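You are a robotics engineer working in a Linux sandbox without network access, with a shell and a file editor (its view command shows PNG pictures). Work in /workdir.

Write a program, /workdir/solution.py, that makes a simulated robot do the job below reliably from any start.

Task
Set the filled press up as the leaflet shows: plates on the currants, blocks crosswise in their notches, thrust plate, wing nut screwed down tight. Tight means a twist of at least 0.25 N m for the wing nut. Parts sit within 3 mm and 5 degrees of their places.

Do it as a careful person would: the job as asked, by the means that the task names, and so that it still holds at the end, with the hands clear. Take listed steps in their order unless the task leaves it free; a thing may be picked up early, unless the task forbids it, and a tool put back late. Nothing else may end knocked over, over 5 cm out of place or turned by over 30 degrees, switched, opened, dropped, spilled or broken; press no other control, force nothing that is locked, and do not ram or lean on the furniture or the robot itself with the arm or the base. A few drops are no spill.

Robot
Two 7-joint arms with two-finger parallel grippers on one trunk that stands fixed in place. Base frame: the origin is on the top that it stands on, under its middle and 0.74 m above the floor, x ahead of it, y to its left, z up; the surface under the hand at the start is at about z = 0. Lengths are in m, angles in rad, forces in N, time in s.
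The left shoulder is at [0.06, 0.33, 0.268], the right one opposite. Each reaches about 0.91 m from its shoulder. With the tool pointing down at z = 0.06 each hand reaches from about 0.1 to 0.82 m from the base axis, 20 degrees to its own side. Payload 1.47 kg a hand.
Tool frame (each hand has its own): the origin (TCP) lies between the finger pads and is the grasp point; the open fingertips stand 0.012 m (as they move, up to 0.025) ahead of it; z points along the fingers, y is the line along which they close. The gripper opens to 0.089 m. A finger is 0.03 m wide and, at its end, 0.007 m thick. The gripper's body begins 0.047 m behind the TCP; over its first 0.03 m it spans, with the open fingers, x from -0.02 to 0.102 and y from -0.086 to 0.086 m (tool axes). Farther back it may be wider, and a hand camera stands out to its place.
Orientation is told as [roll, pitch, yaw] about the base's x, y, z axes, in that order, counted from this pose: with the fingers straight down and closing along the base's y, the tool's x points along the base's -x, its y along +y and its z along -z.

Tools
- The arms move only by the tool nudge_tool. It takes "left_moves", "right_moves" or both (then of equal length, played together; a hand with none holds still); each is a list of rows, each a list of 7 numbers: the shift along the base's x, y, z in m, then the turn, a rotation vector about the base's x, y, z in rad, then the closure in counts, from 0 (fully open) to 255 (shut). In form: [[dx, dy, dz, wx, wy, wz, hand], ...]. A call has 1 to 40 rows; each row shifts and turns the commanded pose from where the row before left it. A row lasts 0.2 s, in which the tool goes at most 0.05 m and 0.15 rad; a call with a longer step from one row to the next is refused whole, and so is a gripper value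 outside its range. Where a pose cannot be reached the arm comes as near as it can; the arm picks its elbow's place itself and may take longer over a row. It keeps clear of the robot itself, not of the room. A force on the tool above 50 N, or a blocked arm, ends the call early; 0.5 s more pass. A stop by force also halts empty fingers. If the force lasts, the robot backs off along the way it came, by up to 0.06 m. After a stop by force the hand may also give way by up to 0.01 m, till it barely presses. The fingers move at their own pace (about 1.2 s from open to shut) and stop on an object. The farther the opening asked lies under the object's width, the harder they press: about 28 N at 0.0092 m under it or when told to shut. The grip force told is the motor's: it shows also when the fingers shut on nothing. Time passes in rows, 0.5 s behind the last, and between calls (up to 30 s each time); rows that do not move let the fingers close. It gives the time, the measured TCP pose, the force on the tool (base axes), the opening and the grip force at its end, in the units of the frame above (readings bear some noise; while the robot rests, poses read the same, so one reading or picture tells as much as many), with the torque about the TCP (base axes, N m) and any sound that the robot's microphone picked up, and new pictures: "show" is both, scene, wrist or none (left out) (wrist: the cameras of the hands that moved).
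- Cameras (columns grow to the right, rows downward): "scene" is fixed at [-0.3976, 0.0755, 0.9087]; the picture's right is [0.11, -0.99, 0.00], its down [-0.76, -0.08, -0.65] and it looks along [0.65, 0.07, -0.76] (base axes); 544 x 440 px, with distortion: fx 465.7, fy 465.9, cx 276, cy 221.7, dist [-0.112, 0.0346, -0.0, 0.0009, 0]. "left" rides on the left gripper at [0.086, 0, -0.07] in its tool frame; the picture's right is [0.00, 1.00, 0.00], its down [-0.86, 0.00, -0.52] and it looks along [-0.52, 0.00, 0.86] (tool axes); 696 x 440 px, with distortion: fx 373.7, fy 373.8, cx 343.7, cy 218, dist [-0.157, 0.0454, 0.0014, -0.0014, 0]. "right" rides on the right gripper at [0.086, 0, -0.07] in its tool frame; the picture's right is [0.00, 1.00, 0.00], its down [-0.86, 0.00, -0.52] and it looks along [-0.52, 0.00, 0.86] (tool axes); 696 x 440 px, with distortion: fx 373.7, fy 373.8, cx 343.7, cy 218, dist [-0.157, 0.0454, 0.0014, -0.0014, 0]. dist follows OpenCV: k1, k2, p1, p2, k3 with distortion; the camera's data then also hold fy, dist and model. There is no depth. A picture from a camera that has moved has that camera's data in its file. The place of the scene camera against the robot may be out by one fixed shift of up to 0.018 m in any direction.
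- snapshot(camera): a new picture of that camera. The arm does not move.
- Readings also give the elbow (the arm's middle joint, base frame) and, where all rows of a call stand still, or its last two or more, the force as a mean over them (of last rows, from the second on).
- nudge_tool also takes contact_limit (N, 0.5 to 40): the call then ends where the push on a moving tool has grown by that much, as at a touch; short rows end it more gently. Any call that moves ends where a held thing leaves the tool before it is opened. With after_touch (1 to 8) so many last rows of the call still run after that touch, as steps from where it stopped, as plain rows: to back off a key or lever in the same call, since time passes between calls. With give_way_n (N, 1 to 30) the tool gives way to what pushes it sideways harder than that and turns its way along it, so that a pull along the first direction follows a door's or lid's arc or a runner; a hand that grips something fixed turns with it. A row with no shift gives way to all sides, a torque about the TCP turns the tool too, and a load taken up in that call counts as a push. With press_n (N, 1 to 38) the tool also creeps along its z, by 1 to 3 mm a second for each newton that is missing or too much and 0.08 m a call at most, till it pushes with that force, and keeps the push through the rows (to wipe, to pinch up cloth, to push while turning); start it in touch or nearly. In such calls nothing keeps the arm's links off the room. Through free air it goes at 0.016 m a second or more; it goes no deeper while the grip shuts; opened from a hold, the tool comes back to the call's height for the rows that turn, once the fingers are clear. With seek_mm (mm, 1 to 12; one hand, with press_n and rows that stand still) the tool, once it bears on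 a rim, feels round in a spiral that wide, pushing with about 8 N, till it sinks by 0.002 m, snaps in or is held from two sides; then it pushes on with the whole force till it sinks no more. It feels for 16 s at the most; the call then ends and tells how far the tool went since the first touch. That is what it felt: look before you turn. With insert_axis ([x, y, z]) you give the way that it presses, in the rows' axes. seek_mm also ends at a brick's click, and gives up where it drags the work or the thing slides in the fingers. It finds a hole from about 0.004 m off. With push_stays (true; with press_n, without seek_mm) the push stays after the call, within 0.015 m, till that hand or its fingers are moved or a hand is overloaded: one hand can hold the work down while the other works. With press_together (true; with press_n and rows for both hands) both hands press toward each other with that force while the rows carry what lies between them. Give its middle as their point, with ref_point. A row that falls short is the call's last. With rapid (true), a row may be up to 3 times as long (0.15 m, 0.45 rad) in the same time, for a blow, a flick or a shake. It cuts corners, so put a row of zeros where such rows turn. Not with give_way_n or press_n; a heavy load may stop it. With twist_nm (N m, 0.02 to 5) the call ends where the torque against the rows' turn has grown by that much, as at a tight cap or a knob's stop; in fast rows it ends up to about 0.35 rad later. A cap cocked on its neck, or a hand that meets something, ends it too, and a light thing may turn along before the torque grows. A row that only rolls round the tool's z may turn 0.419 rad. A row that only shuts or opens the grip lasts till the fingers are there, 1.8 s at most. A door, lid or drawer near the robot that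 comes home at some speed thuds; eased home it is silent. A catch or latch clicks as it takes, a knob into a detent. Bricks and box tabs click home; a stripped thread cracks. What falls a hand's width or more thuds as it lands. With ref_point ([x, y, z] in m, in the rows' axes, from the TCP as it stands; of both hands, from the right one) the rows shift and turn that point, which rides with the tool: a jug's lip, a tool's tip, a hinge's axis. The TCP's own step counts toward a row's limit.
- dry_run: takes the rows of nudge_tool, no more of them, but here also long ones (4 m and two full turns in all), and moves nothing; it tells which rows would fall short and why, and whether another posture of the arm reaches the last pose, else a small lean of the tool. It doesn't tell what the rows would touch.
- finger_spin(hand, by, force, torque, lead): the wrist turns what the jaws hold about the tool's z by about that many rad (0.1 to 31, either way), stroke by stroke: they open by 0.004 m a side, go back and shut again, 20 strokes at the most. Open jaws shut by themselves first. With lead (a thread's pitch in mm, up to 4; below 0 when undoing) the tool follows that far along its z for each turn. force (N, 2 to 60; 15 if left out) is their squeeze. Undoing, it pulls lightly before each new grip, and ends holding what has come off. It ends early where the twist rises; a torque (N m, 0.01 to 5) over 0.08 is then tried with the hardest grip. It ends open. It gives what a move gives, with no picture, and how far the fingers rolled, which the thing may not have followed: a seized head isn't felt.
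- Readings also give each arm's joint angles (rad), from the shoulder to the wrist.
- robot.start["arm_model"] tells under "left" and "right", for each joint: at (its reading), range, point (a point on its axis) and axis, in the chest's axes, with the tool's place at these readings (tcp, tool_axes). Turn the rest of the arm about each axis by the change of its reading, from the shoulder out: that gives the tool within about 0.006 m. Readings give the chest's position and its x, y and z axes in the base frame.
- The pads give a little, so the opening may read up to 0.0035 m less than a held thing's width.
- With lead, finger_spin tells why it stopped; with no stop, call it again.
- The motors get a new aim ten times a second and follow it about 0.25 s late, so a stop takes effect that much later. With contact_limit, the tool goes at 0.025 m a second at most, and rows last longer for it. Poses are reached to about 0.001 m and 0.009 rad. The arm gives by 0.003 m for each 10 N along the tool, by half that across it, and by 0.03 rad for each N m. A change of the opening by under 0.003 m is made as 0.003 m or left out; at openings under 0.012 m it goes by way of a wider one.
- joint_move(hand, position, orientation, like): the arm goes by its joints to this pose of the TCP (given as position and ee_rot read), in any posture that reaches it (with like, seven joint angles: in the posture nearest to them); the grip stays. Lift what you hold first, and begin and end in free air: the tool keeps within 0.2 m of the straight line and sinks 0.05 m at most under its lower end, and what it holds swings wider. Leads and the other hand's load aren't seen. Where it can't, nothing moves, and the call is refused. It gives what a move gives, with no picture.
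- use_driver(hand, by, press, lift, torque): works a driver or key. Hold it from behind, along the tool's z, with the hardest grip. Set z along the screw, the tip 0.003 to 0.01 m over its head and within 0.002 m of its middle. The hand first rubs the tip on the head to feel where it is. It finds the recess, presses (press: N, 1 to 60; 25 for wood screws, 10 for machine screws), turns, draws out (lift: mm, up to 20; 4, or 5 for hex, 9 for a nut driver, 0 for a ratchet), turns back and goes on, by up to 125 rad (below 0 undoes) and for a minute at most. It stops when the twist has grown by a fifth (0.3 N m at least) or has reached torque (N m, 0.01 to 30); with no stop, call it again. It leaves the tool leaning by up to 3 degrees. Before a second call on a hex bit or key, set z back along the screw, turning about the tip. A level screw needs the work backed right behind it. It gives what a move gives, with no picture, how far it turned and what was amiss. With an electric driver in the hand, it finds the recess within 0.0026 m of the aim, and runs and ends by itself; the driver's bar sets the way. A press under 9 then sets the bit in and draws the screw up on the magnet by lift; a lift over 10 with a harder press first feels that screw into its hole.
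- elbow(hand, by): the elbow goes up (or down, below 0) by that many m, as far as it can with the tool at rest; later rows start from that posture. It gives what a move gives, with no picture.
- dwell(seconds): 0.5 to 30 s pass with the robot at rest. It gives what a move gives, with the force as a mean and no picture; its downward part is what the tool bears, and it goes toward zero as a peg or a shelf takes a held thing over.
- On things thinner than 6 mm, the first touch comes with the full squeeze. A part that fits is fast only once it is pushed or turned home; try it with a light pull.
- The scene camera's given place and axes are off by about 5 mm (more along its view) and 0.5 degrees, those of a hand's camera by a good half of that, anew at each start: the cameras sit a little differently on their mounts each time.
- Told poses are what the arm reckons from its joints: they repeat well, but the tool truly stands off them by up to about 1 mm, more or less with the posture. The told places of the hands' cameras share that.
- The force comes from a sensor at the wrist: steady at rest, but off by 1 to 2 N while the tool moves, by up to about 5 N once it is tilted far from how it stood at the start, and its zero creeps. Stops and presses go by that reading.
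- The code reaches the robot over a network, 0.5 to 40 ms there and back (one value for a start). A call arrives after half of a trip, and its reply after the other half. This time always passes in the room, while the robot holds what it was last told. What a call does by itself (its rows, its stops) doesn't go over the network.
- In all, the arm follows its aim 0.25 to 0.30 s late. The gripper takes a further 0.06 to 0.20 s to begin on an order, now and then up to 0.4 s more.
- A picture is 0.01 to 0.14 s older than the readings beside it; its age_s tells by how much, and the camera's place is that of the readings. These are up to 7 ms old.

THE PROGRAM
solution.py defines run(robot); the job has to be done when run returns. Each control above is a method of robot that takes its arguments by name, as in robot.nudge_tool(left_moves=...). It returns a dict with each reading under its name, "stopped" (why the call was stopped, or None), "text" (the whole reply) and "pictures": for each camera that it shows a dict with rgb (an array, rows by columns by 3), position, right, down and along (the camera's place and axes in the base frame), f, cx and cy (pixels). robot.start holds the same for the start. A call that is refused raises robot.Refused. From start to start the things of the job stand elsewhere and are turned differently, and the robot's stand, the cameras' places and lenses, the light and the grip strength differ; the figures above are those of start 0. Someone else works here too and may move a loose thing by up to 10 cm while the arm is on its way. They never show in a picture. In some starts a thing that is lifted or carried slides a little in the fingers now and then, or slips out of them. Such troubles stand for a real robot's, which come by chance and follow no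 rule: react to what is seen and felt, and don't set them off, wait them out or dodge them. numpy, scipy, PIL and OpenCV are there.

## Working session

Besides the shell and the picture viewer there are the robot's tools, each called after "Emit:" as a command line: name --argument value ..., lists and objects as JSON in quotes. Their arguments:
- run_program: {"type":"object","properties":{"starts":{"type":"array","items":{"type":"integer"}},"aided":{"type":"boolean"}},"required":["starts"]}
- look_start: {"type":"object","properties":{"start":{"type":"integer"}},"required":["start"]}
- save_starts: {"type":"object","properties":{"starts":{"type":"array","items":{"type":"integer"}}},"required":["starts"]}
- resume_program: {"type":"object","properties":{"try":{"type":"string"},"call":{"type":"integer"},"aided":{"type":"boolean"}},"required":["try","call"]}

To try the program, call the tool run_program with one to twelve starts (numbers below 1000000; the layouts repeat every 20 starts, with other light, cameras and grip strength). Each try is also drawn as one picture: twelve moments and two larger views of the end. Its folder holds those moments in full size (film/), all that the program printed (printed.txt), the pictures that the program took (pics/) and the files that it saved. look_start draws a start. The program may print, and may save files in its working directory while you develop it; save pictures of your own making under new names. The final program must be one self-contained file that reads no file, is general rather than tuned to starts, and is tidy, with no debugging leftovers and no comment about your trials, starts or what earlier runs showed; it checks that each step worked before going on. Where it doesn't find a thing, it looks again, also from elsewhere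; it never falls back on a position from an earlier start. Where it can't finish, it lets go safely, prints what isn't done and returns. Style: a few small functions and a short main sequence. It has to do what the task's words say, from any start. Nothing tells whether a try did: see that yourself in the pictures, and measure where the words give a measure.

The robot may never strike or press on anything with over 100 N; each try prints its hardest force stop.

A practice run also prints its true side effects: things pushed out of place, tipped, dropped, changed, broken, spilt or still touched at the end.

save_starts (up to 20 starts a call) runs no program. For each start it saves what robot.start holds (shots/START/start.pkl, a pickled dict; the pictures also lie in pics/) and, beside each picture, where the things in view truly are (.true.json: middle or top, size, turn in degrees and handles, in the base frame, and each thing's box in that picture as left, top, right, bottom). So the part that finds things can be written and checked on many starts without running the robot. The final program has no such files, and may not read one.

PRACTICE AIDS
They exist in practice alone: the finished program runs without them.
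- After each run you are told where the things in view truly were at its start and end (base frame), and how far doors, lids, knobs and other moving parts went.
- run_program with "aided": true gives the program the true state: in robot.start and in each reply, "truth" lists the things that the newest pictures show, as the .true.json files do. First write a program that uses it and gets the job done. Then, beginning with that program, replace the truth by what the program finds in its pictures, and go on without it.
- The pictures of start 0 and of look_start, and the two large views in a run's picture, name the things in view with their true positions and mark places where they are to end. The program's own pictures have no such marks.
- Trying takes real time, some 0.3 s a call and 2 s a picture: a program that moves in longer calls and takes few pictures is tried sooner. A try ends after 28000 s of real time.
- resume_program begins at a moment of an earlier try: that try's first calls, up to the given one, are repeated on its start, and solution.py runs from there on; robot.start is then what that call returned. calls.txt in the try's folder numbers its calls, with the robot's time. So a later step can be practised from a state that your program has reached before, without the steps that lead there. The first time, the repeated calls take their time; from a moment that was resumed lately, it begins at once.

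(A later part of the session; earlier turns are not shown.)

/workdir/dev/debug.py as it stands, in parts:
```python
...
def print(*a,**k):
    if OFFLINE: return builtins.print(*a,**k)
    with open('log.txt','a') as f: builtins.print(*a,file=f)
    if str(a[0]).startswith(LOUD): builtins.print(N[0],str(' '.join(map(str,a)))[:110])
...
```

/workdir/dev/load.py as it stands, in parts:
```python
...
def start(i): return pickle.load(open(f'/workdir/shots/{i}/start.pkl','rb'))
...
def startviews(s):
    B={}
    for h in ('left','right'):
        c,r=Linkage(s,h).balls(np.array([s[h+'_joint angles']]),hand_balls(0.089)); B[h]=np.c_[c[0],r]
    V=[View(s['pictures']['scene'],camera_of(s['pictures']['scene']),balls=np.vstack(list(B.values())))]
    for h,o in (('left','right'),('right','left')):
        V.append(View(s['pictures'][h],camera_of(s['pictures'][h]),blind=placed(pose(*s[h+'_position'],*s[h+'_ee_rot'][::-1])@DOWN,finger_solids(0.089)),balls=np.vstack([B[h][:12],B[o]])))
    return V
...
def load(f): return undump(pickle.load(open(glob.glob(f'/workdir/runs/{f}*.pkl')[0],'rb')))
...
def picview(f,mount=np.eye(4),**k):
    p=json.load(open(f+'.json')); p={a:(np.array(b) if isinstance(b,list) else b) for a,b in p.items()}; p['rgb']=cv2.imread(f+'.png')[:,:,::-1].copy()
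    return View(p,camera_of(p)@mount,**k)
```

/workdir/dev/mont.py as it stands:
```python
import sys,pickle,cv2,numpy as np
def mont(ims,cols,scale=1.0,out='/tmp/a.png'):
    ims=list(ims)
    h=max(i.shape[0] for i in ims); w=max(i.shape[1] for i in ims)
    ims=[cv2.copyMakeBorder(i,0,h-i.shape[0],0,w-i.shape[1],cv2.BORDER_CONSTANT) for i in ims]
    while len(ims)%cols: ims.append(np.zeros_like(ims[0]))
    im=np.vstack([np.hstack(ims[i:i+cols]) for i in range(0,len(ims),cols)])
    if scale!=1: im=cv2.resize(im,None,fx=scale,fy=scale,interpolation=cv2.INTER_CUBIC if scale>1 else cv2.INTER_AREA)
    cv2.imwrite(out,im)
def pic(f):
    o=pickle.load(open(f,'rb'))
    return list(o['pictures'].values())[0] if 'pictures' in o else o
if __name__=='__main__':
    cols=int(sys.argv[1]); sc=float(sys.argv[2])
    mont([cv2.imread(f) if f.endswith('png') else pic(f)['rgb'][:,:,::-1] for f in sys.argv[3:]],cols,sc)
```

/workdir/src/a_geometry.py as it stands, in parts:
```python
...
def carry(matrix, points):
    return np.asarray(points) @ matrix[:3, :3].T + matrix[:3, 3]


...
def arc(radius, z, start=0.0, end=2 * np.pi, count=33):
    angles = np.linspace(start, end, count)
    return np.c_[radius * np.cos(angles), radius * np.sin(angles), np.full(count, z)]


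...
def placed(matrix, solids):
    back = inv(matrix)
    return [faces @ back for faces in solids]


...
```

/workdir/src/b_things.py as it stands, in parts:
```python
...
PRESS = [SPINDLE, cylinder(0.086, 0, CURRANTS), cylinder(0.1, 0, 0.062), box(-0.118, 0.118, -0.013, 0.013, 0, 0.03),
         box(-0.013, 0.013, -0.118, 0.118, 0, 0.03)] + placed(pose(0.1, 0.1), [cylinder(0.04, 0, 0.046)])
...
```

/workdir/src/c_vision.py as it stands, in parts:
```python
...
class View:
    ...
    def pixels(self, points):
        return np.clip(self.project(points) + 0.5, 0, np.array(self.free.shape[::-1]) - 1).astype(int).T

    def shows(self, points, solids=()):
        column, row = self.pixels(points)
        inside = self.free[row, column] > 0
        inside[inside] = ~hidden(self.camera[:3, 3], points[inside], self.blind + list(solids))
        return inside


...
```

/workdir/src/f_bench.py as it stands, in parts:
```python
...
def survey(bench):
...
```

View /tmp/a.png

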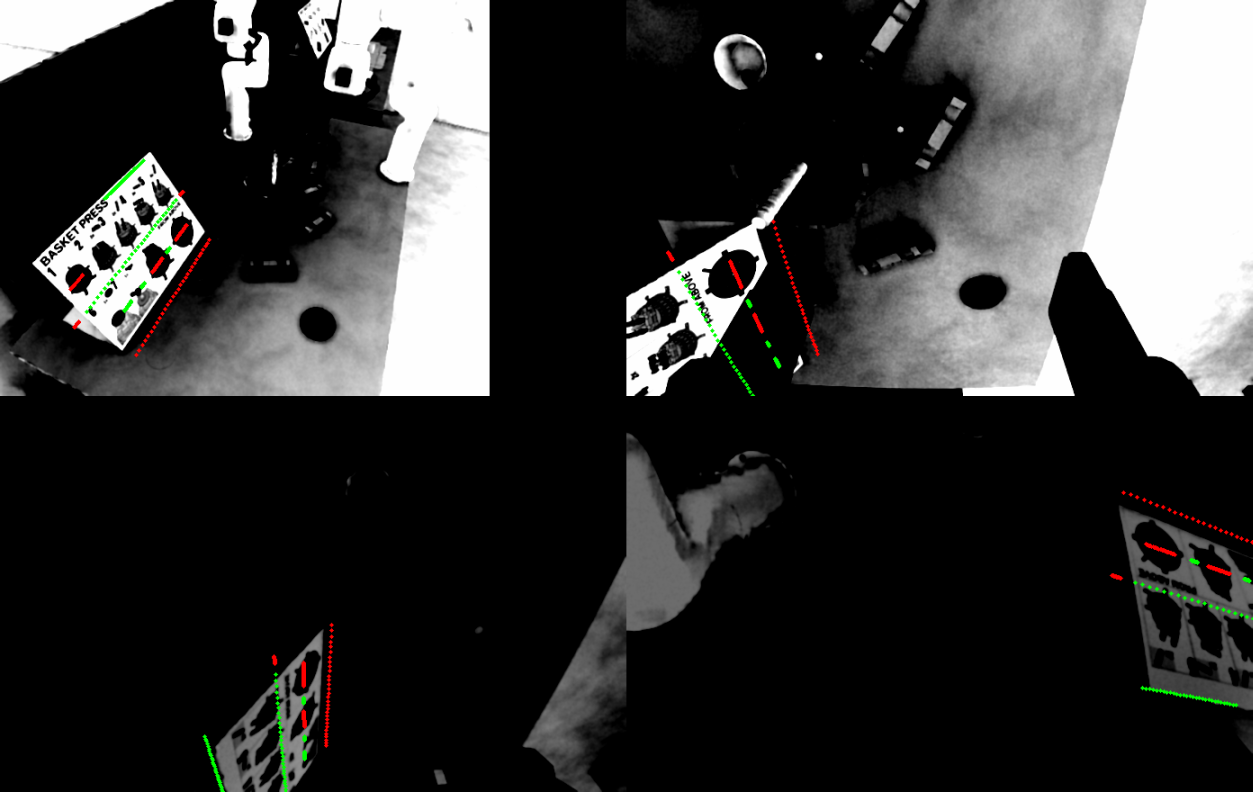

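```bash
cd /workdir && cat > /tmp/t10.py <<'E'
exec(open('/workdir/dev/load.py').read())
def old(smooth,free):
    r,g,b=cv2.split(smooth); total=r+g+b
    grey = smooth[(abs(r - b + 0.02 * total) < 0.06 * total) & (abs(r - g) < 0.05 * total) & (total > 170) & free]
    return np.percentile(grey, 40, axis=0) if len(grey) > 2000 else np.full(3,125.)
def wide(smooth,free):
    r,g,b=cv2.split(smooth); total=r+g+b
    grey = smooth[(abs(r - b) < 0.1 * total) & (abs(r - g) < 0.06 * total) & (total > 170) &(total<690)& free]
    return np.percentile(grey, 35, axis=0) if len(grey) > 2000 else np.full(3,125.)
def wide2(smooth,free):
    r,g,b=cv2.split(smooth); total=r+g+b
    grey = smooth[(abs(r - b) < 0.1 * total) & (abs(r - g) < 0.06 * total) & (total > 170) &(total<690)& free]
    if len(grey)<2000: return np.full(3,125.)
    t=grey.sum(1); lo,hi=np.percentile(t,[15,50]); return np.median(grey[(t>=lo)&(t<=hi)],axis=0)
rows=[]
def one(name,v,P):
    pts=carry(P,np.vstack([arc(r,0,count=80) for r in np.arange(0.13,0.3,0.01)])); pts=pts[v.shows(pts,placed(P,PRESS))]
    if len(pts)<150: return
    sm=cv2.GaussianBlur(v.picture['rgb'].astype(np.float32),(0,0),0.8)+4; c,r=v.pixels(pts); px=sm[r,c]; px=px[(px[:,0]-px[:,2])<0.13*px.sum(1)]
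    if len(px)<100: return
    t=np.median(px,axis=0); out=[]
    for f in (old,wide,wide2):
        e=t/f(sm,v.free>0); out+=[np.log(e.mean()),(e[0]-e[2])/e.sum()]
    rows.append((name,t.sum(),(t[0]-t[2])/t.sum(),(t[0]-t[1])/t.sum(),*out))
for i in range(20):
    P=pickle.load(open(f'/workdir/dev/world{i}.pkl','rb'))[0]
    for n,v in zip('slr',startviews(start(i))): one(f'{i}{n}',v,P)
for d in sorted(glob.glob('/workdir/runs/02[01]_*')):
    P=pickle.load(open(glob.glob(d+'/*survey.pkl')[0],'rb'))['press']
    for f in sorted(glob.glob(d+'/pics/*.png'))[:16]: one(d[-9:]+f[-14:-4],picview(f[:-4]),P)
A=np.array([r[1:] for r in rows]); print(len(A)); print(np.percentile(A,[0,1,5,50,95,99,100],axis=0).round(3))
for k in (3,5,7):
    print([(rows[j][0],A[j,k].round(2).item(),A[j,k+1].round(3).item()) for j in np.argsort(-abs(A[:,k])-5*abs(A[:,k+1]))[:6]])
E
python3 /tmp/t10.py 2>&1 | cut -c1-300
```

```text
347
[[189.405  -0.045  -0.025  -0.705  -0.017  -0.681  -0.021  -0.66   -0.028]
 [240.524  -0.041  -0.024  -0.509  -0.004  -0.264  -0.009  -0.241  -0.007]
 [267.95   -0.035  -0.021  -0.204  -0.002  -0.159  -0.004  -0.14   -0.004]
 [340.91   -0.006  -0.006  -0.031   0.002   0.004   0.001   0.018   0.   ]
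 [422.894   0.041   0.011   0.053   0.011   0.084   0.006   0.099   0.006]
 [453.456   0.054   0.024   0.081   0.023   0.124   0.012   0.137   0.011]
 [480.162   0.057   0.026   0.315   0.085   0.139   0.023   0.153   0.021]]
[('20_start6s/034_left', -0.7099999785423279, -0.017000000923871994), ('1_start18/005_right', -0.6000000238418579, 0.020999999716877937), ('20_start6s/042_left', -0.5699999928474426, -0.014000000432133675), ('18r', -0.5099999904632568, 0.023000000044703484), ('1_start18/000_right', -0.50999999046325
[('20_start6s/034_left', -0.6800000071525574, -0.01899999938905239), ('20_start6s/042_left', -0.5299999713897705, -0.020999999716877937), ('1_start19/000_scene', -0.28999999165534973, -0.003000000026077032), ('1_start19s/035_left', -0.1599999964237213, 0.023000000044703484), ('19s', -0.2700000107288
[('20_start6s/034_left', -0.6600000262260437, -0.019999999552965164), ('20_start6s/042_left', -0.47999998927116394, -0.02800000086426735), ('1_start19/000_scene', -0.25999999046325684, -0.0010000000474974513), ('19s', -0.25, 0.0010000000474974513), ('1_start19s/035_left', -0.14000000059604645, 0.020
```

```bash
cd /workdir && wc -l src/* && cat src/a_geometry.py src/b_things.py
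```

```text
  128 src/a_geometry.py
  159 src/b_things.py
  270 src/c_vision.py
   93 src/d_arm.py
  181 src/e_motion.py
  173 src/f_bench.py
  181 src/g_handling.py
  204 src/h_task.py
 1389 total
"""Sets up a filled basket press: two plates, three crosswise layers of blocks, thrust plate, wing nut.

Poses are 4 x 4 matrices in the base frame. A part's frame lies in the middle of its underside (a plate's
under its batten), x along its length. The press's frame has x along the split between the plates.
"""
import collections
import contextlib
import itertools

import cv2
import numpy as np
from scipy.ndimage import binary_dilation
from scipy.sparse.csgraph import dijkstra
from scipy.spatial import ConvexHull
from scipy.spatial.transform import Rotation


class Trouble(Exception):
    """A step did not work, and may be tried again."""


class Impasse(Exception):
    """The job cannot go on."""


# ---------------------------------------------------------------- geometry

def pose(x=0.0, y=0.0, z=0.0, yaw=0.0, pitch=0.0, roll=0.0):
    matrix = np.eye(4)
    matrix[:3, :3] = Rotation.from_euler('xyz', [roll, pitch, yaw]).as_matrix()
    matrix[:3, 3] = x, y, z
    return matrix


def numbers(matrix):
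    """The inverse of pose(): x, y, z, yaw, pitch, roll."""
    return np.r_[matrix[:3, 3], Rotation.from_matrix(matrix[:3, :3]).as_euler('xyz')[::-1]]


def carry(matrix, points):
    return np.asarray(points) @ matrix[:3, :3].T + matrix[:3, 3]


def step_between(a, b):
    """The shift and the rotation vector, in base axes, that lead from pose a to pose b."""
    return np.r_[b[:3, 3] - a[:3, 3], Rotation.from_matrix(b[:3, :3] @ a[:3, :3].T).as_rotvec()]


def shifted(matrix, shift):
    return pose(*shift) @ matrix


def unit(vector):
    return vector / norm(vector)


def all_round(count, turns=1):
    return np.arange(count) * 2 * np.pi / count / turns


inv, norm = np.linalg.inv, np.linalg.norm
HALF_TURN, FLIP = pose(yaw=np.pi), pose(roll=np.pi)
DOWN = np.diag([-1.0, 1.0, -1.0, 1.0])      # the tool with its fingers straight down, at yaw 0


def rectangle(x0, x1, y0, y1, z):
    return np.array([[x0, y0, z], [x1, y0, z], [x1, y1, z], [x0, y1, z]])


def arc(radius, z, start=0.0, end=2 * np.pi, count=33):
    angles = np.linspace(start, end, count)
    return np.c_[radius * np.cos(angles), radius * np.sin(angles), np.full(count, z)]


def solid(*corners):
    """A convex body, as the rows (nx, ny, nz, d) of its faces."""
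    return np.unique(ConvexHull(np.vstack(corners)).equations.round(6), axis=0)


def box(x0, x1, y0, y1, z0, z1):
    return solid(rectangle(x0, x1, y0, y1, z0), rectangle(x0, x1, y0, y1, z1))


def cylinder(radius, z0, z1):
    return solid(arc(radius, z0, count=21), arc(radius, z1, count=21))


def placed(matrix, solids):
    back = inv(matrix)
    return [faces @ back for faces in solids]


def distance(points, solids):
    """How far each point lies outside the solids, at least."""
    flat = points.reshape(-1, 3).T
    return np.min([(faces[:, :3] @ flat + faces[:, 3:]).max(0) for faces in solids], axis=0).reshape(points.shape[:-1])


def hidden(eye, points, solids):
    """Which points lie behind one of the solids, seen from the eye."""
    result = np.zeros(len(points), bool)
    for faces in solids:
        height, rate = faces[:, :3] @ eye + faces[:, 3], (points - eye) @ faces[:, :3].T
        crossing = -height / np.where(abs(rate) < 1e-9, 1e-9, rate)
        enter, leave = np.where(rate <= -1e-9, crossing, 0).max(1), np.where(rate <= -1e-9, 1, crossing).min(1)
        result |= (enter < leave) & (enter < 0.995)
    return result


def edges(path, spacing=0.002, closed=False):
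    """Points along an edge of a face that looks up, each with one just ahead and one just above it.

    The brighter side is on the path's left.
    """
    path = np.vstack([path, path[:1]]) if closed else np.asarray(path, float)
    triples = []
    for a, b in zip(path[:-1], path[1:]):
        count = max(1, int(norm(b - a) / spacing))
        points = a + np.outer((np.arange(count) + 0.5) / count, b - a)
        triples.append(np.stack([points, points + unit(b - a) * 1e-4, points + [0, 0, 1e-4]], axis=1))
    return np.vstack(triples)


def beside(outline, *gaps):
    """Points that run round a closed anticlockwise outline at these gaps, inside it for gaps below zero."""
    triples = edges(outline, closed=True)
    outward = np.cross(triples[:, 1] - triples[:, 0], [0, 0, 1e4])
    return np.vstack([triples[:, 0] + gap * outward for gap in gaps])


# ---------------------------------------------------------------- the things

CURRANTS, RIM, SPINDLE_TOP = 0.124, 0.1345, 0.233       # heights above the table
NOTCH = 0.032       # from a bar's middle to each notch, and from the spindle to each bar
LAP = 0.010         # how far two crossed bars sink into each other

# The tool's pose in a held part's frame, the part's width there, and how far the fingers lean sideways as they take it.
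Grip = collections.namedtuple('Grip', 'hold width lean')


def grips_on(face, width, depth):
    """Straight, pitched and leaning grips from above a face, with the fingertips this deep below it."""
    slants = [(0, 0)] + [(sign * pitch, sign * lean) for sign in (1, -1) for pitch, lean in ((0.45, 0), (0.9, 0), (0, 0.3))]
    return [Grip(face @ pose(0, 0, 0.025 * np.cos(pitch) + 0.015 * abs(np.sin(pitch)) - depth, yaw, pitch) @ DOWN, width, lean)
            for yaw in (0, np.pi) for pitch, lean in slants]


class Kind:
    """What is known about one sort of part: its looks, its shape, how it can lie and how it can be taken.

    holds are the grips that fit into the press, tops those from its upper side; slack is how far x, y, z
    and the tilt may be off in the press.
    """

    def __init__(self, name, colour, height, turns, lines, solids, lies, holds, grips, slack):
        self.name, self.colour, self.height, self.solids, self.slack = name, colour, height, solids, slack
        self.edges, self.round = np.vstack(lines), turns > 2
        self.turns = [pose(yaw=yaw) for yaw in all_round(turns)]
        self.holds = [Grip(turn @ hold @ HALF_TURN @ DOWN, grips[0].width, lean)
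                      for turn in self.turns for hold in holds for lean in (0, 0.15, -0.15)]
        self.grips = [grip._replace(hold=turn @ grip.hold) for turn in self.turns for grip in grips]
        self.tops = [grip for grip in self.grips if grip.hold[2, 2] < -0.5]
        self.points = self.edges[::len(self.edges) // 40, 0]
        attitudes = [pose(pitch=pitch, roll=roll) for pitch, roll in np.radians([(0, 0)] + lies)]
        self.rests = [shifted(attitude, [0, 0, -carry(attitude, self.edges[:, 0])[:, 2].min()]) for attitude in attitudes]
        outline = self.edges[ConvexHull(self.edges[:, 0, :2]).vertices, 0]
        outline[:, 2] = outline[:, 2].mean()
        self.pattern = [(colour, beside(outline, -0.003), 1), (colour, beside(outline, 0.012, 0.02), -1)]


def bar_top(top):
    """The edges of a bar's upper side: round its faces, along its notches and under their chamfers."""
    lines = [edges(rectangle(x0, x1, -0.01, 0.01, top), closed=True)
             for x0, x1 in ((-0.055, -0.0443), (-0.0197, 0.0197), (0.0443, 0.055))]
    for side, x in itertools.product((1, -1), (NOTCH, -NOTCH)):
        lines.append(edges([[side * (x + end), -side * 0.01, top - 0.005] for end in (-0.008, 0.008)]))
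        lines.append(edges([[side * (x + 0.0108), side * y, top - 0.0015] for y in (0.01, -0.01)]))
    return np.vstack(lines)


def bar_solids(top, bottom):
    pieces = [(-0.0548, -0.044), (-0.02, 0.02), (0.044, 0.0548)]
    return ([box(-0.0548, 0.0548, -0.0098, 0.0098, bottom, top - 0.0053)]
            + [box(x0, x1, -0.0098, 0.0098, 0.0003, top - 0.0003) for x0, x1 in pieces])


def flanks(profile, half):
    """The edges of the upright sides, at y = +-half, of a part whose right half has this (x, z) profile in mm."""
    path = np.c_[np.array(profile) / 1000, [half] * len(profile)]
    side = carry(pose(roll=np.pi / 2), np.vstack([edges(path), edges(path[::-1] * [-1, 1, 1])]))
    return np.vstack([side, carry(HALF_TURN, side)])


def half_disc(z, less=0.0):
    return arc(0.069 - less, z, 0.015, np.pi - 0.015, 15) - [0, NOTCH, 0]


CUT_OUT = [[-0.069, -0.031], [-0.0097, -0.031], [-0.0097, -0.0226], [0.0097, -0.0226], [0.0097, -0.031]]
DISC = np.vstack([np.c_[CUT_OUT, [0] * 5], half_disc(0)[:-1]])
PLATE = Kind(
    'pressing plate', 'wood', 0.032, 1,
    [bar_top(0.032), edges(DISC + [0, 0, 0.012], closed=True), carry(FLIP, edges(DISC[::-1] * [1, -1, 1], closed=True))],
    bar_solids(0.032, 0.01) + [solid(half_disc(0.0003, 0.001), half_disc(0.0117, 0.001))],
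    lies=[(0, 180), (0, 136), (0, 90), (0, 216)], holds=[pose(-0.039, 0, 0.043), pose(0.039, 0, 0.043, np.pi)],
    grips=sum((grips_on(pose(x, 0, 0.032), 0.02, 0.016) for x in (0, -0.039, 0.039)), [])
    + grips_on(pose(0, 0.003) @ FLIP, 0.068, 0.012) + grips_on(pose(0, 0.037, 0.006, roll=-np.pi / 2), 0.012, 0.02)
    + grips_on(pose(0.035, -0.031, 0.006, roll=np.pi / 2), 0.012, 0.016),
    slack=(0.0018, 0.0014, 0.008, 0.045))

PROFILE = [(0, 0), (19.7, 0), (21.2, 1.5), (21.2, 5), (42.8, 5), (42.8, 1.5), (44.3, 0), (55, 0)]
BLOCK = Kind(
    'press block', 'wood', 0.024, 2,
    [bar_top(0.024), carry(FLIP, bar_top(0)), flanks(PROFILE + [(x, 24 - z) for x, z in PROFILE[::-1]], 0.01)],
    bar_solids(0.024, 0.0053), lies=[(0, 90), (90, 0)], holds=[pose(-0.038, 0, 0.0375)],
    grips=sum((grips_on(pose(x, 0, 0.012, roll=roll) @ pose(z=0.022 - width / 2), width, 0.016)
               for roll, width in zip(all_round(4), (0.02, 0.024) * 2) for x in (0, -0.042)), []),
    slack=(0.0028, 0.0028, 0.0022, 0.045))

THRUST = Kind(
    'thrust plate', 'dark', 0.018, 12,
    [edges(arc(0.044, 0.005)), edges(arc(0.009, 0.018))] + [carry(FLIP, edges(arc(radius, 0))) for radius in (0.044, 0.009)],
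    [cylinder(0.043, 0.0003, 0.0047), cylinder(0.0175, 0.0003, 0.0177)],
    lies=[(0, 180)], holds=[pose(z=0.0315)], grips=grips_on(pose(z=0.018), 0.036, 0.012)[:3], slack=(0.0028, 0.0028, 0.003, 0.06))

NUT_HALF = np.vstack([edges(arc(0.016, 0.025, 0.5, 2.64, 11)), edges(rectangle(0.029, 0.042, -0.004, 0.004, 0.037))])
NUT = Kind(
    'wing nut', 'red', 0.037, 2,
    [NUT_HALF, carry(HALF_TURN, NUT_HALF), edges(arc(0.0082, 0.027)[::-1]), carry(FLIP, edges(arc(0.016, 0))),
     carry(FLIP, edges(arc(0.0082, 0)[::-1])), flanks([(16, 6), (42, 13.5), (43.5, 34.4), (27, 36), (16, 27)], 0.004),
     flanks([(16, 1), (16, 6)], 0)],
    [cylinder(0.015, 0.0003, 0.024), box(-0.041, 0.041, -0.0035, 0.0035, 0.016, 0.026),
     box(0.028, 0.041, -0.0035, 0.0035, 0.016, 0.0367), box(-0.041, -0.028, -0.0035, 0.0035, 0.016, 0.0367)],
    lies=[(0, 90), (16, 90), (-16, 90), (0, 140), (0, 180)], holds=[pose(z=0.031)],
    grips=grips_on(pose(z=0.027), 0.032, 0.02) + grips_on(pose(0.036, 0, 0.037), 0.008, 0.017) + grips_on(FLIP, 0.032, 0.014)
    + grips_on(pose(0, -0.016, 0.0135, roll=np.pi / 2), 0.027, 0.022),
    slack=(0.0028, 0.0028, 0.016, 0.08))
KINDS = PLATE, BLOCK, THRUST, NUT


class Part:
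    """One part. It is not sure if it has fallen, or if it was not clearly seen."""

    def __init__(self, kind, place, sure=True):
        self.kind, self.place, self.sure = kind, place, sure

    def points(self):
        return carry(self.place, self.kind.points)

    def solids(self):
        return placed(self.place, self.kind.solids)

    def overlaps(self, other):
        points = self.points()
        return distance(0.55 * points + 0.45 * points.mean(0), other.solids()).min() < -0.001

    def sits_in(self, slot):
        off = inv(slot) @ self.place
        askew = abs(off[1, 0]) if self.kind.colour == 'wood' else 0
        facing = off[0, 0] > 0 or self.kind is not PLATE
        return facing and (abs(np.r_[off[:3, 3], max(np.arccos(min(off[2, 2], 1)), askew)]) < self.kind.slack).all()


STAVES = np.vstack([carry(pose(yaw=turn * np.pi / 10), edges(rectangle(0.0712, 0.079, -0.0094, 0.0094, RIM), 0.003, True))
                    for turn in range(20)])
SPINDLE = solid(*(arc(radius, z, count=21) for radius, z in ((0.009, 0), (0.009, SPINDLE_TOP - 0.004), (0.005, SPINDLE_TOP))))
PRESS = [SPINDLE, cylinder(0.086, 0, CURRANTS), cylinder(0.1, 0, 0.062), box(-0.118, 0.118, -0.013, 0.013, 0, 0.03),
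         box(-0.013, 0.013, -0.118, 0.118, 0, 0.03)] + placed(pose(0.1, 0.1), [cylinder(0.04, 0, 0.046)])
PRESS_PATTERN = [('red', np.vstack([arc(radius, RIM - 0.01) for radius in (0.03, 0.045, 0.06)]), 0.7),
                 ('red', arc(0.075, RIM, count=60), -0.5), ('wood', arc(0.075, RIM, count=60), 0.5),
                 ('wood', arc(0.125, RIM, count=60), -0.2)]
SPOUT = np.linspace([0.073, 0.073, 0.04], [0.086, 0.086, 0.04], 9)
FEET = np.vstack([arc(radius, 0.004, turn - 0.07, turn + 0.07, 5) for radius in (0.1, 0.11) for turn in np.arange(4) * np.pi / 2])
SPOUT_PATTERN = [('red', SPOUT, 0.5), ('red', FEET, 0.4), ('paper', arc(0.033, 0.024) + [0.1, 0.1, 0], 0.3)]

LEAFLET = solid(rectangle(-0.225, 0.225, -0.11, 0.112, 0), rectangle(-0.225, 0.225, -0.11, -0.08, 0.27))
LEAFLET_PATTERN = [('paper', np.linspace([x0, 0.097 - 0.727 * z, z], [x1, 0.097 - 0.727 * z, z], 30), weight)
                   for x0, x1, z, weight in (
                       (-0.2, 0.2, 0.115, 0.4), (-0.2, -0.03, 0.235, 0.15), (-0.2, 0.2, -0.02, -0.15),
                       (-0.075, -0.06, 0.055, 0.15), (0.05, 0.065, 0.055, 0.15), (0.11, 0.14, 0.055, 0.15),
                       (-0.17, -0.11, 0.055, -0.3), (-0.035, 0.015, 0.055, -0.3), (0.145, 0.185, 0.165, -0.15),
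                       (-0.24, -0.225, 0.115, -0.05), (0.225, 0.24, 0.115, -0.05))]
WALL = box(-2, 2, -0.1, -0.02, -1, 0.545)       # stands a little behind the table's edge
WALL_PATTERN = [('wood', np.linspace([-0.4, y, 0], [0.4, y, 0], 100), weight)
                for y, weight in ((-0.15, 0.25), (-0.08, 0.25), (-0.03, 0.25), (-0.006, 0.25), (0.006, -0.5), (0.03, -0.5))]
TABLE = box(-2, 2, -2, 2, -1, 0)
MAST = [cylinder(0.053, 0, 0.06), box(-0.11, 0.076, -0.029, 0.029, 0.06, 0.105),        # the robot's camera post
        solid(arc(0.025, 0.1) + [-0.012, 0, 0], arc(0.04, 0.9) + [-0.2, 0, 0])]
```

```bash
cd /workdir && cat src/c_vision.py
```

```text
# ---------------------------------------------------------------- seeing

ROUND_BALL = np.vstack([arc(np.cos(rise), np.sin(rise), count=11) for rise in np.linspace(-1.3, 1.3, 6)])


def colour_channels(rgb, free):
    """How much each pixel looks like each material, and pictures in which each material's top is bright.

    Colours are taken relative to the picture's greys, which are mostly the table.
    """
    smooth = cv2.GaussianBlur(rgb.astype(np.float32), (0, 0), 0.8) + 4
    r, g, b = cv2.split(smooth)
    total = r + g + b
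    grey = smooth[(abs(r - b + 0.02 * total) < 0.06 * total) & (abs(r - g) < 0.05 * total) & (total > 170) & free]
    r, g, b = cv2.split(smooth / np.float32(np.percentile(grey, 40, axis=0) if len(grey) > 2000 else 125))
    total = r + g + b
    return {'wood': np.clip(((r - b) / total - 0.07) / 0.05, 0, 1) * (g - b > 0.25 * (r - b)),
            'red': np.clip(((r - g) / total - 0.14) / 0.06, 0, 1),
            'dark': np.clip(np.log(3 / total) / 0.5, 0, 1) * (r - b < 0.06 * total),
            'paper': np.clip(np.log(total / 3), -0.1, 0.3) / 0.3,
            'wood edge': 0.3 * r + 0.7 * g - 0.7 * b, 'red edge': r - 0.8 * g, 'dark edge': -g}


def camera_of(picture):
    camera = pose(*picture['position'])
    camera[:3, :3] = Rotation.from_matrix(np.c_[picture['right'], picture['down'], picture['along']]).as_matrix()
    return camera


class View:
    """One picture, with its camera's pose and with what the robot hides in it (solids and balls)."""

    def __init__(self, picture, camera, blind=(), balls=()):
        self.picture, self.camera, self.blind, self.channels = picture, camera, list(blind), {}
        self.free = np.zeros(picture['rgb'].shape[:2], np.uint8)
        self.free[5:-5, 5:-5] = 1
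        for *middle, radius in balls:
            pixels = self.project(middle + (radius + 0.01) * ROUND_BALL)
            if (pixels > -1e3).all(1).any():
                cv2.fillConvexPoly(self.free, cv2.convexHull(pixels[pixels[:, 0] > -1e3].astype(np.int32)), 0)

    def channel(self, name):
        if not self.channels:
            self.channels = colour_channels(self.picture['rgb'], self.free > 0)
        return self.channels[name]

    def project(self, points, camera=None):
        """Pixels of points in the base frame; far outside the picture for what it cannot show."""
        local = carry(inv(self.camera if camera is None else camera), points)
        depth = np.maximum(local[..., 2], 1e-3)
        x, y = np.clip(local[..., 0] / depth, -3, 3), np.clip(local[..., 1] / depth, -3, 3)
        picture, r2 = self.picture, x * x + y * y
        k1, k2, p1, p2 = picture['dist'][:4]
        gain = 1 + k1 * r2 + k2 * r2 * r2
        u = x * gain + 2 * p1 * x * y + p2 * (r2 + 2 * x * x)
        v = y * gain + 2 * p2 * x * y + p1 * (r2 + 2 * y * y)
        pixels = np.stack([picture['f'] * u + picture['cx'], picture['fy'] * v + picture['cy']], axis=-1)
        return np.where((local[..., 2:] > 0.02) & (r2[..., None] < 2.2), pixels, -1e3)

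    def pixels(self, points):
        return np.clip(self.project(points) + 0.5, 0, np.array(self.free.shape[::-1]) - 1).astype(int).T

    def shows(self, points, solids=()):
        column, row = self.pixels(points)
        inside = self.free[row, column] > 0
        inside[inside] = ~hidden(self.camera[:3, 3], points[inside], self.blind + list(solids))
        return inside


def lookup(image, pixels):
    return cv2.remap(image, pixels.astype(np.float32), None, cv2.INTER_CUBIC,
                     borderMode=cv2.BORDER_REPLICATE)


def nearest_edges(image, pairs, reach):
    """For projected edge points: the outward normal, the way along it to the best edge, and its strength."""
    ahead = pairs[:, 1] - pairs[:, 0]
    normal = np.c_[-ahead[:, 1], ahead[:, 0]] / (norm(ahead, axis=1, keepdims=True) + 1e-12)
    ways = np.arange(-reach - 1, reach + 1.01, 0.5)
    profile = lookup(image, pairs[:, :1] + ways[:, None] * normal[:, None])
    fall, ways = profile[:, :-2] - profile[:, 2:], ways[1:-1]
    fall = np.maximum(fall, -0.5 * fall)        # a shadow may swap an edge's bright and dark sides
    before, peak, after = fall[:, :-2], fall[:, 1:-1], fall[:, 2:]
    peak = np.where((peak >= before) & (peak > after), np.maximum(peak, 0), 0)
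    best = np.arange(len(peak)), (np.sqrt(peak) * (1.3 - (ways[1:-1] / reach) ** 2)).argmax(1)
    bend = np.maximum(2 * peak[best] - before[best] - after[best], 1e-6)
    way = ways[1:-1][best[1]] + np.clip(0.25 * (after[best] - before[best]) / bend, -0.25, 0.25)
    return normal, way, peak[best]


def align(projected, images, spread, reaches):
    """The parameters at which projected(parameters) lies on the images' edges, and the share that does.

    spread tells how far from zero each parameter is likely to be; reaches are the search widths in pixels.
    """
    values, spread = np.zeros(len(spread)), np.asarray(spread, float)
    for reach in reaches:
        pairs = projected(values)
        found = [nearest_edges(image, part, reach) for image, part in zip(images, pairs)]
        normal, way, strength = (np.concatenate(column) for column in zip(*found))
        here = np.vstack(pairs)[:, 0]
        slopes = np.transpose([((np.vstack(projected(values + nudge))[:, 0] - here) * normal).sum(1) / 1e-5
                               for nudge in 1e-5 * np.eye(len(values))]) * spread
        change = np.zeros(len(values))
        for softness in np.array([0.6, 0.4, 0.25, 0.25]) * reach:
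            weight = np.clip(strength / 0.03, 0, 1) ** 2 / (1 + ((way - slopes @ change) / softness) ** 2) ** 2
            change = np.linalg.solve((slopes.T * weight) @ slopes + np.eye(len(values)),
                                     (slopes.T * weight) @ way - values / spread)
        values = values + change * spread
    return values, np.mean((abs(way - slopes @ change) < 0.9) & (strength > 0.012))


def top_view(views, channel, points, solids):
    """The channel's mean over the views at a grid of points; a middling value where none shows them."""
    total, count = np.full(points.shape[:2], 0.004), np.full(points.shape[:2], 0.01)
    for view in views:
        shown = view.shows(points.reshape(-1, 3), solids).reshape(count.shape)
        total, count = total + shown * lookup(view.channel(channel), view.project(points)), count + shown
    return (total / count).astype(np.float32)


def search(views, pattern, middle, span, cell, yaws, solids=(), most=1):
    """The places within span of the middle that best match a pattern of (channel, level points, weight).

    Gives up to `most` pairs of score and pose, the best first.
    """
    steps = np.arange(-round(span / cell), round(span / cell) + 1) * cell
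    x, y = np.meshgrid(middle[0] + steps, middle[1] + steps)
    reach = int(max(norm(points[:, :2], axis=1).max() for _, points, _ in pattern) / cell) + 2
    scores = np.zeros((len(yaws),) + x.shape, np.float32)
    for layer in {(channel, points[0, 2]) for channel, points, _ in pattern}:
        image = top_view(views, layer[0], np.dstack([x, y, np.full(x.shape, layer[1])]), solids)
        for score, yaw in zip(scores, yaws):
            kernel = np.zeros((2 * reach + 1, 2 * reach + 1), np.float32)
            for channel, points, weight in pattern:
                if (channel, points[0, 2]) == layer:
                    cells = np.rint(carry(pose(yaw=yaw), points) / cell).astype(int) + reach
                    np.add.at(kernel, (cells[:, 1], cells[:, 0]), weight / len(points))
            score += cv2.filter2D(image - 0.4, -1, kernel, borderType=cv2.BORDER_CONSTANT) + 0.4 * kernel.sum()
    best, found = scores.max(0), []
    for _ in range(most):
        at = np.unravel_index(best.argmax(), best.shape)
        found.append((best[at], pose(x[at], y[at], 0, yaws[scores[:, at[0], at[1]].argmax()])))
        best[np.hypot(x - x[at], y - y[at]) < 0.028] = -1
    return found


def seen_edges(view, kind, place, solids):
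    """The edges of those faces of a part that look at the camera; none if most of them are hidden."""
    rays = carry(inv(place), view.camera[:3, 3]) - kind.edges[:, 0]
    facing = kind.edges[((kind.edges[:, 2] - kind.edges[:, 0]) * rays).sum(1) > 0.5e-4 * norm(rays, axis=1)]
    shown = facing[view.shows(carry(place, facing[:, 0]), list(solids) + placed(place, kind.solids))]
    return shown[:, :2] if len(shown) > max(25, 0.25 * len(facing)) else []


def refine(views, kind, start, spread, solids, reaches):
    shown = [(view, pairs) for view in views for pairs in [seen_edges(view, kind, start, solids)] if len(pairs)]
    if not shown:
        return start, 0.0
    values, share = align(lambda values: [view.project(carry(start @ pose(*values), pairs)) for view, pairs in shown],
                          [view.channel(kind.colour + ' edge') for view, _ in shown], spread, reaches)
    return start @ pose(*values), share


# How uncertain a part's pose is (x, y, z, yaw, pitch, roll), and hops that get a fit off a neighbouring edge.
SHIFTS = [pose(sign * x) for x in (0.002, 0.005, 0.009) for sign in (1, -1)]
SLIDES = SHIFTS + [pose(z=z) for z in (-0.005, -0.002, 0.002)] + [pose(pitch=a) for a in (-0.1, -0.04, 0.04, 0.1)]
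SWAYS = [hop for sign in (1, -1) for hop in (pose(y=sign * 0.004), pose(yaw=sign * 0.12))]
ON_TABLE = (0.01, 0.01, 1e-6, 0.2), SHIFTS + SWAYS
IN_HAND = (0.003, 0.001, 0.002, 0.01, 0.03, 0.003), SLIDES
ANYHOW = (0.004, 0.004, 0.004, 0.06, 0.06, 0.06), SLIDES + SWAYS + [pose(roll=a) for a in (-0.25, 0.25)]


def fit(views, kind, start, freedom, solids=()):
    """The pose near start at which a part's edges lie on those in the views, and the share of them that do."""
    spread, hops = freedom
    place, share = refine(views, kind, start, spread, solids, (7, 4, 2.5, 2))
    while 0.1 < share < 0.8:
        better = max((refine(views, kind, place @ hop, spread, solids, (5, 3, 2)) for hop in hops), key=lambda f: f[1])
        if better[1] < share + 0.04:
            break
        place, share = better
    return place, share


def spot(views, kind, middle, span, solids):
    """Where parts of one kind seem to stand upright on the table, as (match of the colour, share of the edges, part)."""
    found, centre = [], pose(*kind.pattern[0][1].mean(0)[:2])
    for match, guess in search(views, kind.pattern, middle, span, span / 130, [0] if kind.round else all_round(60), solids, 10):
        if match > 0.5:
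            starts = [guess] + [guess @ centre @ HALF_TURN @ inv(centre)] * (kind is PLATE)
            place, share = max((fit(views, kind, start, ON_TABLE, solids) for start in starts), key=lambda fitted: fitted[1])
            found.append((match, share, Part(kind, place)))
    return found


# A part that has fallen may lie anywhere and anyhow. It is looked for in a grid of voxels, with edges in these directions.
VOXEL, GRID = 0.004, (181, 181, 105)
DIRECTIONS = np.vstack([arc(1, 0, 0, np.pi, 9)[:-1], arc(0.87, 0.5, count=13)[:-1], arc(0.45, 0.89, count=7)[:-1]])


def colour_clues(view, colour, points):
    column, row = view.pixels(points)
    return view.channel(colour)[row, column]


def edge_clues(view, colour, points):
    """For each direction and point, how near the picture has an edge that would run so."""
    across, down = (cv2.Sobel(1000 * view.channel(colour + ' edge'), -1, *order) for order in ((1, 0), (0, 1)))
    plain, slope = cv2.Canny(np.int16(across), np.int16(down), 40, 80, L2gradient=True) == 0, np.arctan2(across, -down)
    ways = np.array([cv2.distanceTransform(np.uint8(plain | (abs(np.cos(slope - angle)) < 0.93)), cv2.DIST_L2, 3)
                     for angle in all_round(8, 2)])
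    (column, row), here = view.pixels(points), view.project(points)
    slopes = np.array([np.arctan2(*(view.project(points + 0.001 * way) - here).T[::-1]) for way in DIRECTIONS])
    return np.maximum(1 - ways[np.rint(slopes * 8 / np.pi).astype(int) % 8, row, column] / 6, 0)


def agreement(views, clues, colour, points, solids):
    shown = [view.shows(points, solids) for view in views]
    return sum(clues(view, colour, points) * there for view, there in zip(views, shown)) / (sum(shown) + 0.3)


def unknown_matter(views, colour, where, solids):
    """The voxels outside the solids that have the colour in all views, and a volume of their edges in each direction."""
    layers = np.arange(np.prod(GRID), dtype=np.int32).reshape(GRID)[20:-20, 20:-20, 20:-20].reshape(GRID[0] - 40, -1)
    matter, volume = np.zeros(np.prod(GRID), bool), np.zeros((len(DIRECTIONS), np.prod(GRID)), np.uint8)
    for layer in layers:
        layer = layer[sum(colour_clues(view, colour, where(layer)) for view in views) > 1.2]
        layer = layer[abs(distance(where(layer), solids + [TABLE]) - 0.035) < 0.036]
        matter[layer] = agreement(views, colour_clues, colour, where(layer), solids) > 0.6
    near = np.flatnonzero(binary_dilation(matter.reshape(GRID)))
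    apart = distance(where(near), solids + [TABLE]) > 0.002
    volume[:, near] = agreement(views, edge_clues, colour, where(near), solids) ** 2 * np.where(apart, 100, 30)
    return near[apart & matter[near]], volume


def hunt(views, kind, middle, solids):
    """Parts of one kind near the middle in any attitude, as spot() gives them."""
    def where(voxels):
        return [*middle[:2], 0] + VOXEL * (np.transpose(np.unravel_index(voxels, GRID)) - [GRID[0] // 2, GRID[1] // 2, 20])

    matter, volume = unknown_matter(views, kind.colour, where, solids)
    random, centre, guesses = np.random.default_rng(0), kind.points.mean(0), []
    for rest, spread in list(itertools.product(kind.rests, (0.01, 0.15, 0.4))) * (1200 // len(kind.rests)) * (len(matter) > 0):
        attitude = (pose(0, 0, 0, random.uniform(0, 2 * np.pi), *random.normal(0, spread, 2)) @ rest)[:3, :3]
        lines = (random.permutation(kind.edges) - centre) @ attitude.T
        lines = lines[np.argsort(lines[:, 2, 2] - lines[:, 0, 2] < 0.4e-4, kind='stable')[:64]]
        cells = np.rint(lines[:, 0] / VOXEL).astype(int) @ [GRID[1] * GRID[2], GRID[2], 1]
        cells += abs((lines[:, 1] - lines[:, 0]) @ DIRECTIONS.T).argmax(1) * volume.shape[1]
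        likely = matter[np.argsort(volume.ravel()[cells[:12, None] + matter].sum(0, dtype=np.int16), kind='stable')[-600:]]
        scores = volume.ravel()[cells[:, None] + likely].sum(0)
        guesses.append((scores.max(), where(likely[scores.argmax()]), attitude))
    spots, fits = [], []
    for _, at, attitude in sorted(guesses, key=lambda guess: guess[0], reverse=True):
        if len(spots) < 24 and sum(norm(at - other) < 0.015 for other in spots) < 6:
            spots.append(at)
            start = np.block([[attitude, (at - attitude @ centre)[:, None]], [np.eye(4)[3]]])
            fits.append(refine(views, kind, start, 2 * np.array(ANYHOW[0]), solids, (9, 6, 4, 2.5, 2)))

    def judged(place, share):
        gap = distance(carry(place, kind.edges[:, 0]), solids + [TABLE]).min()      # a part neither floats nor sinks in
        witnesses = sum(len(seen_edges(view, kind, place, solids)) > 0 for view in views)
        return place, (share - 12 * max(abs(gap) - 0.005, 0)) * (witnesses > 1)

    fits = sorted(itertools.starmap(judged, fits), key=lambda fitted: -fitted[1])
    fits = [judged(*fit(views, kind, place, ANYHOW, solids)) for place, _ in fits[:5]]
    print('  hunted', len(matter), [('%.2f' % share, mm(place)) for place, share in fits][:3])  # DEBUG
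    return [(1, share, Part(kind, place)) for place, share in fits if share > 0.55]
```

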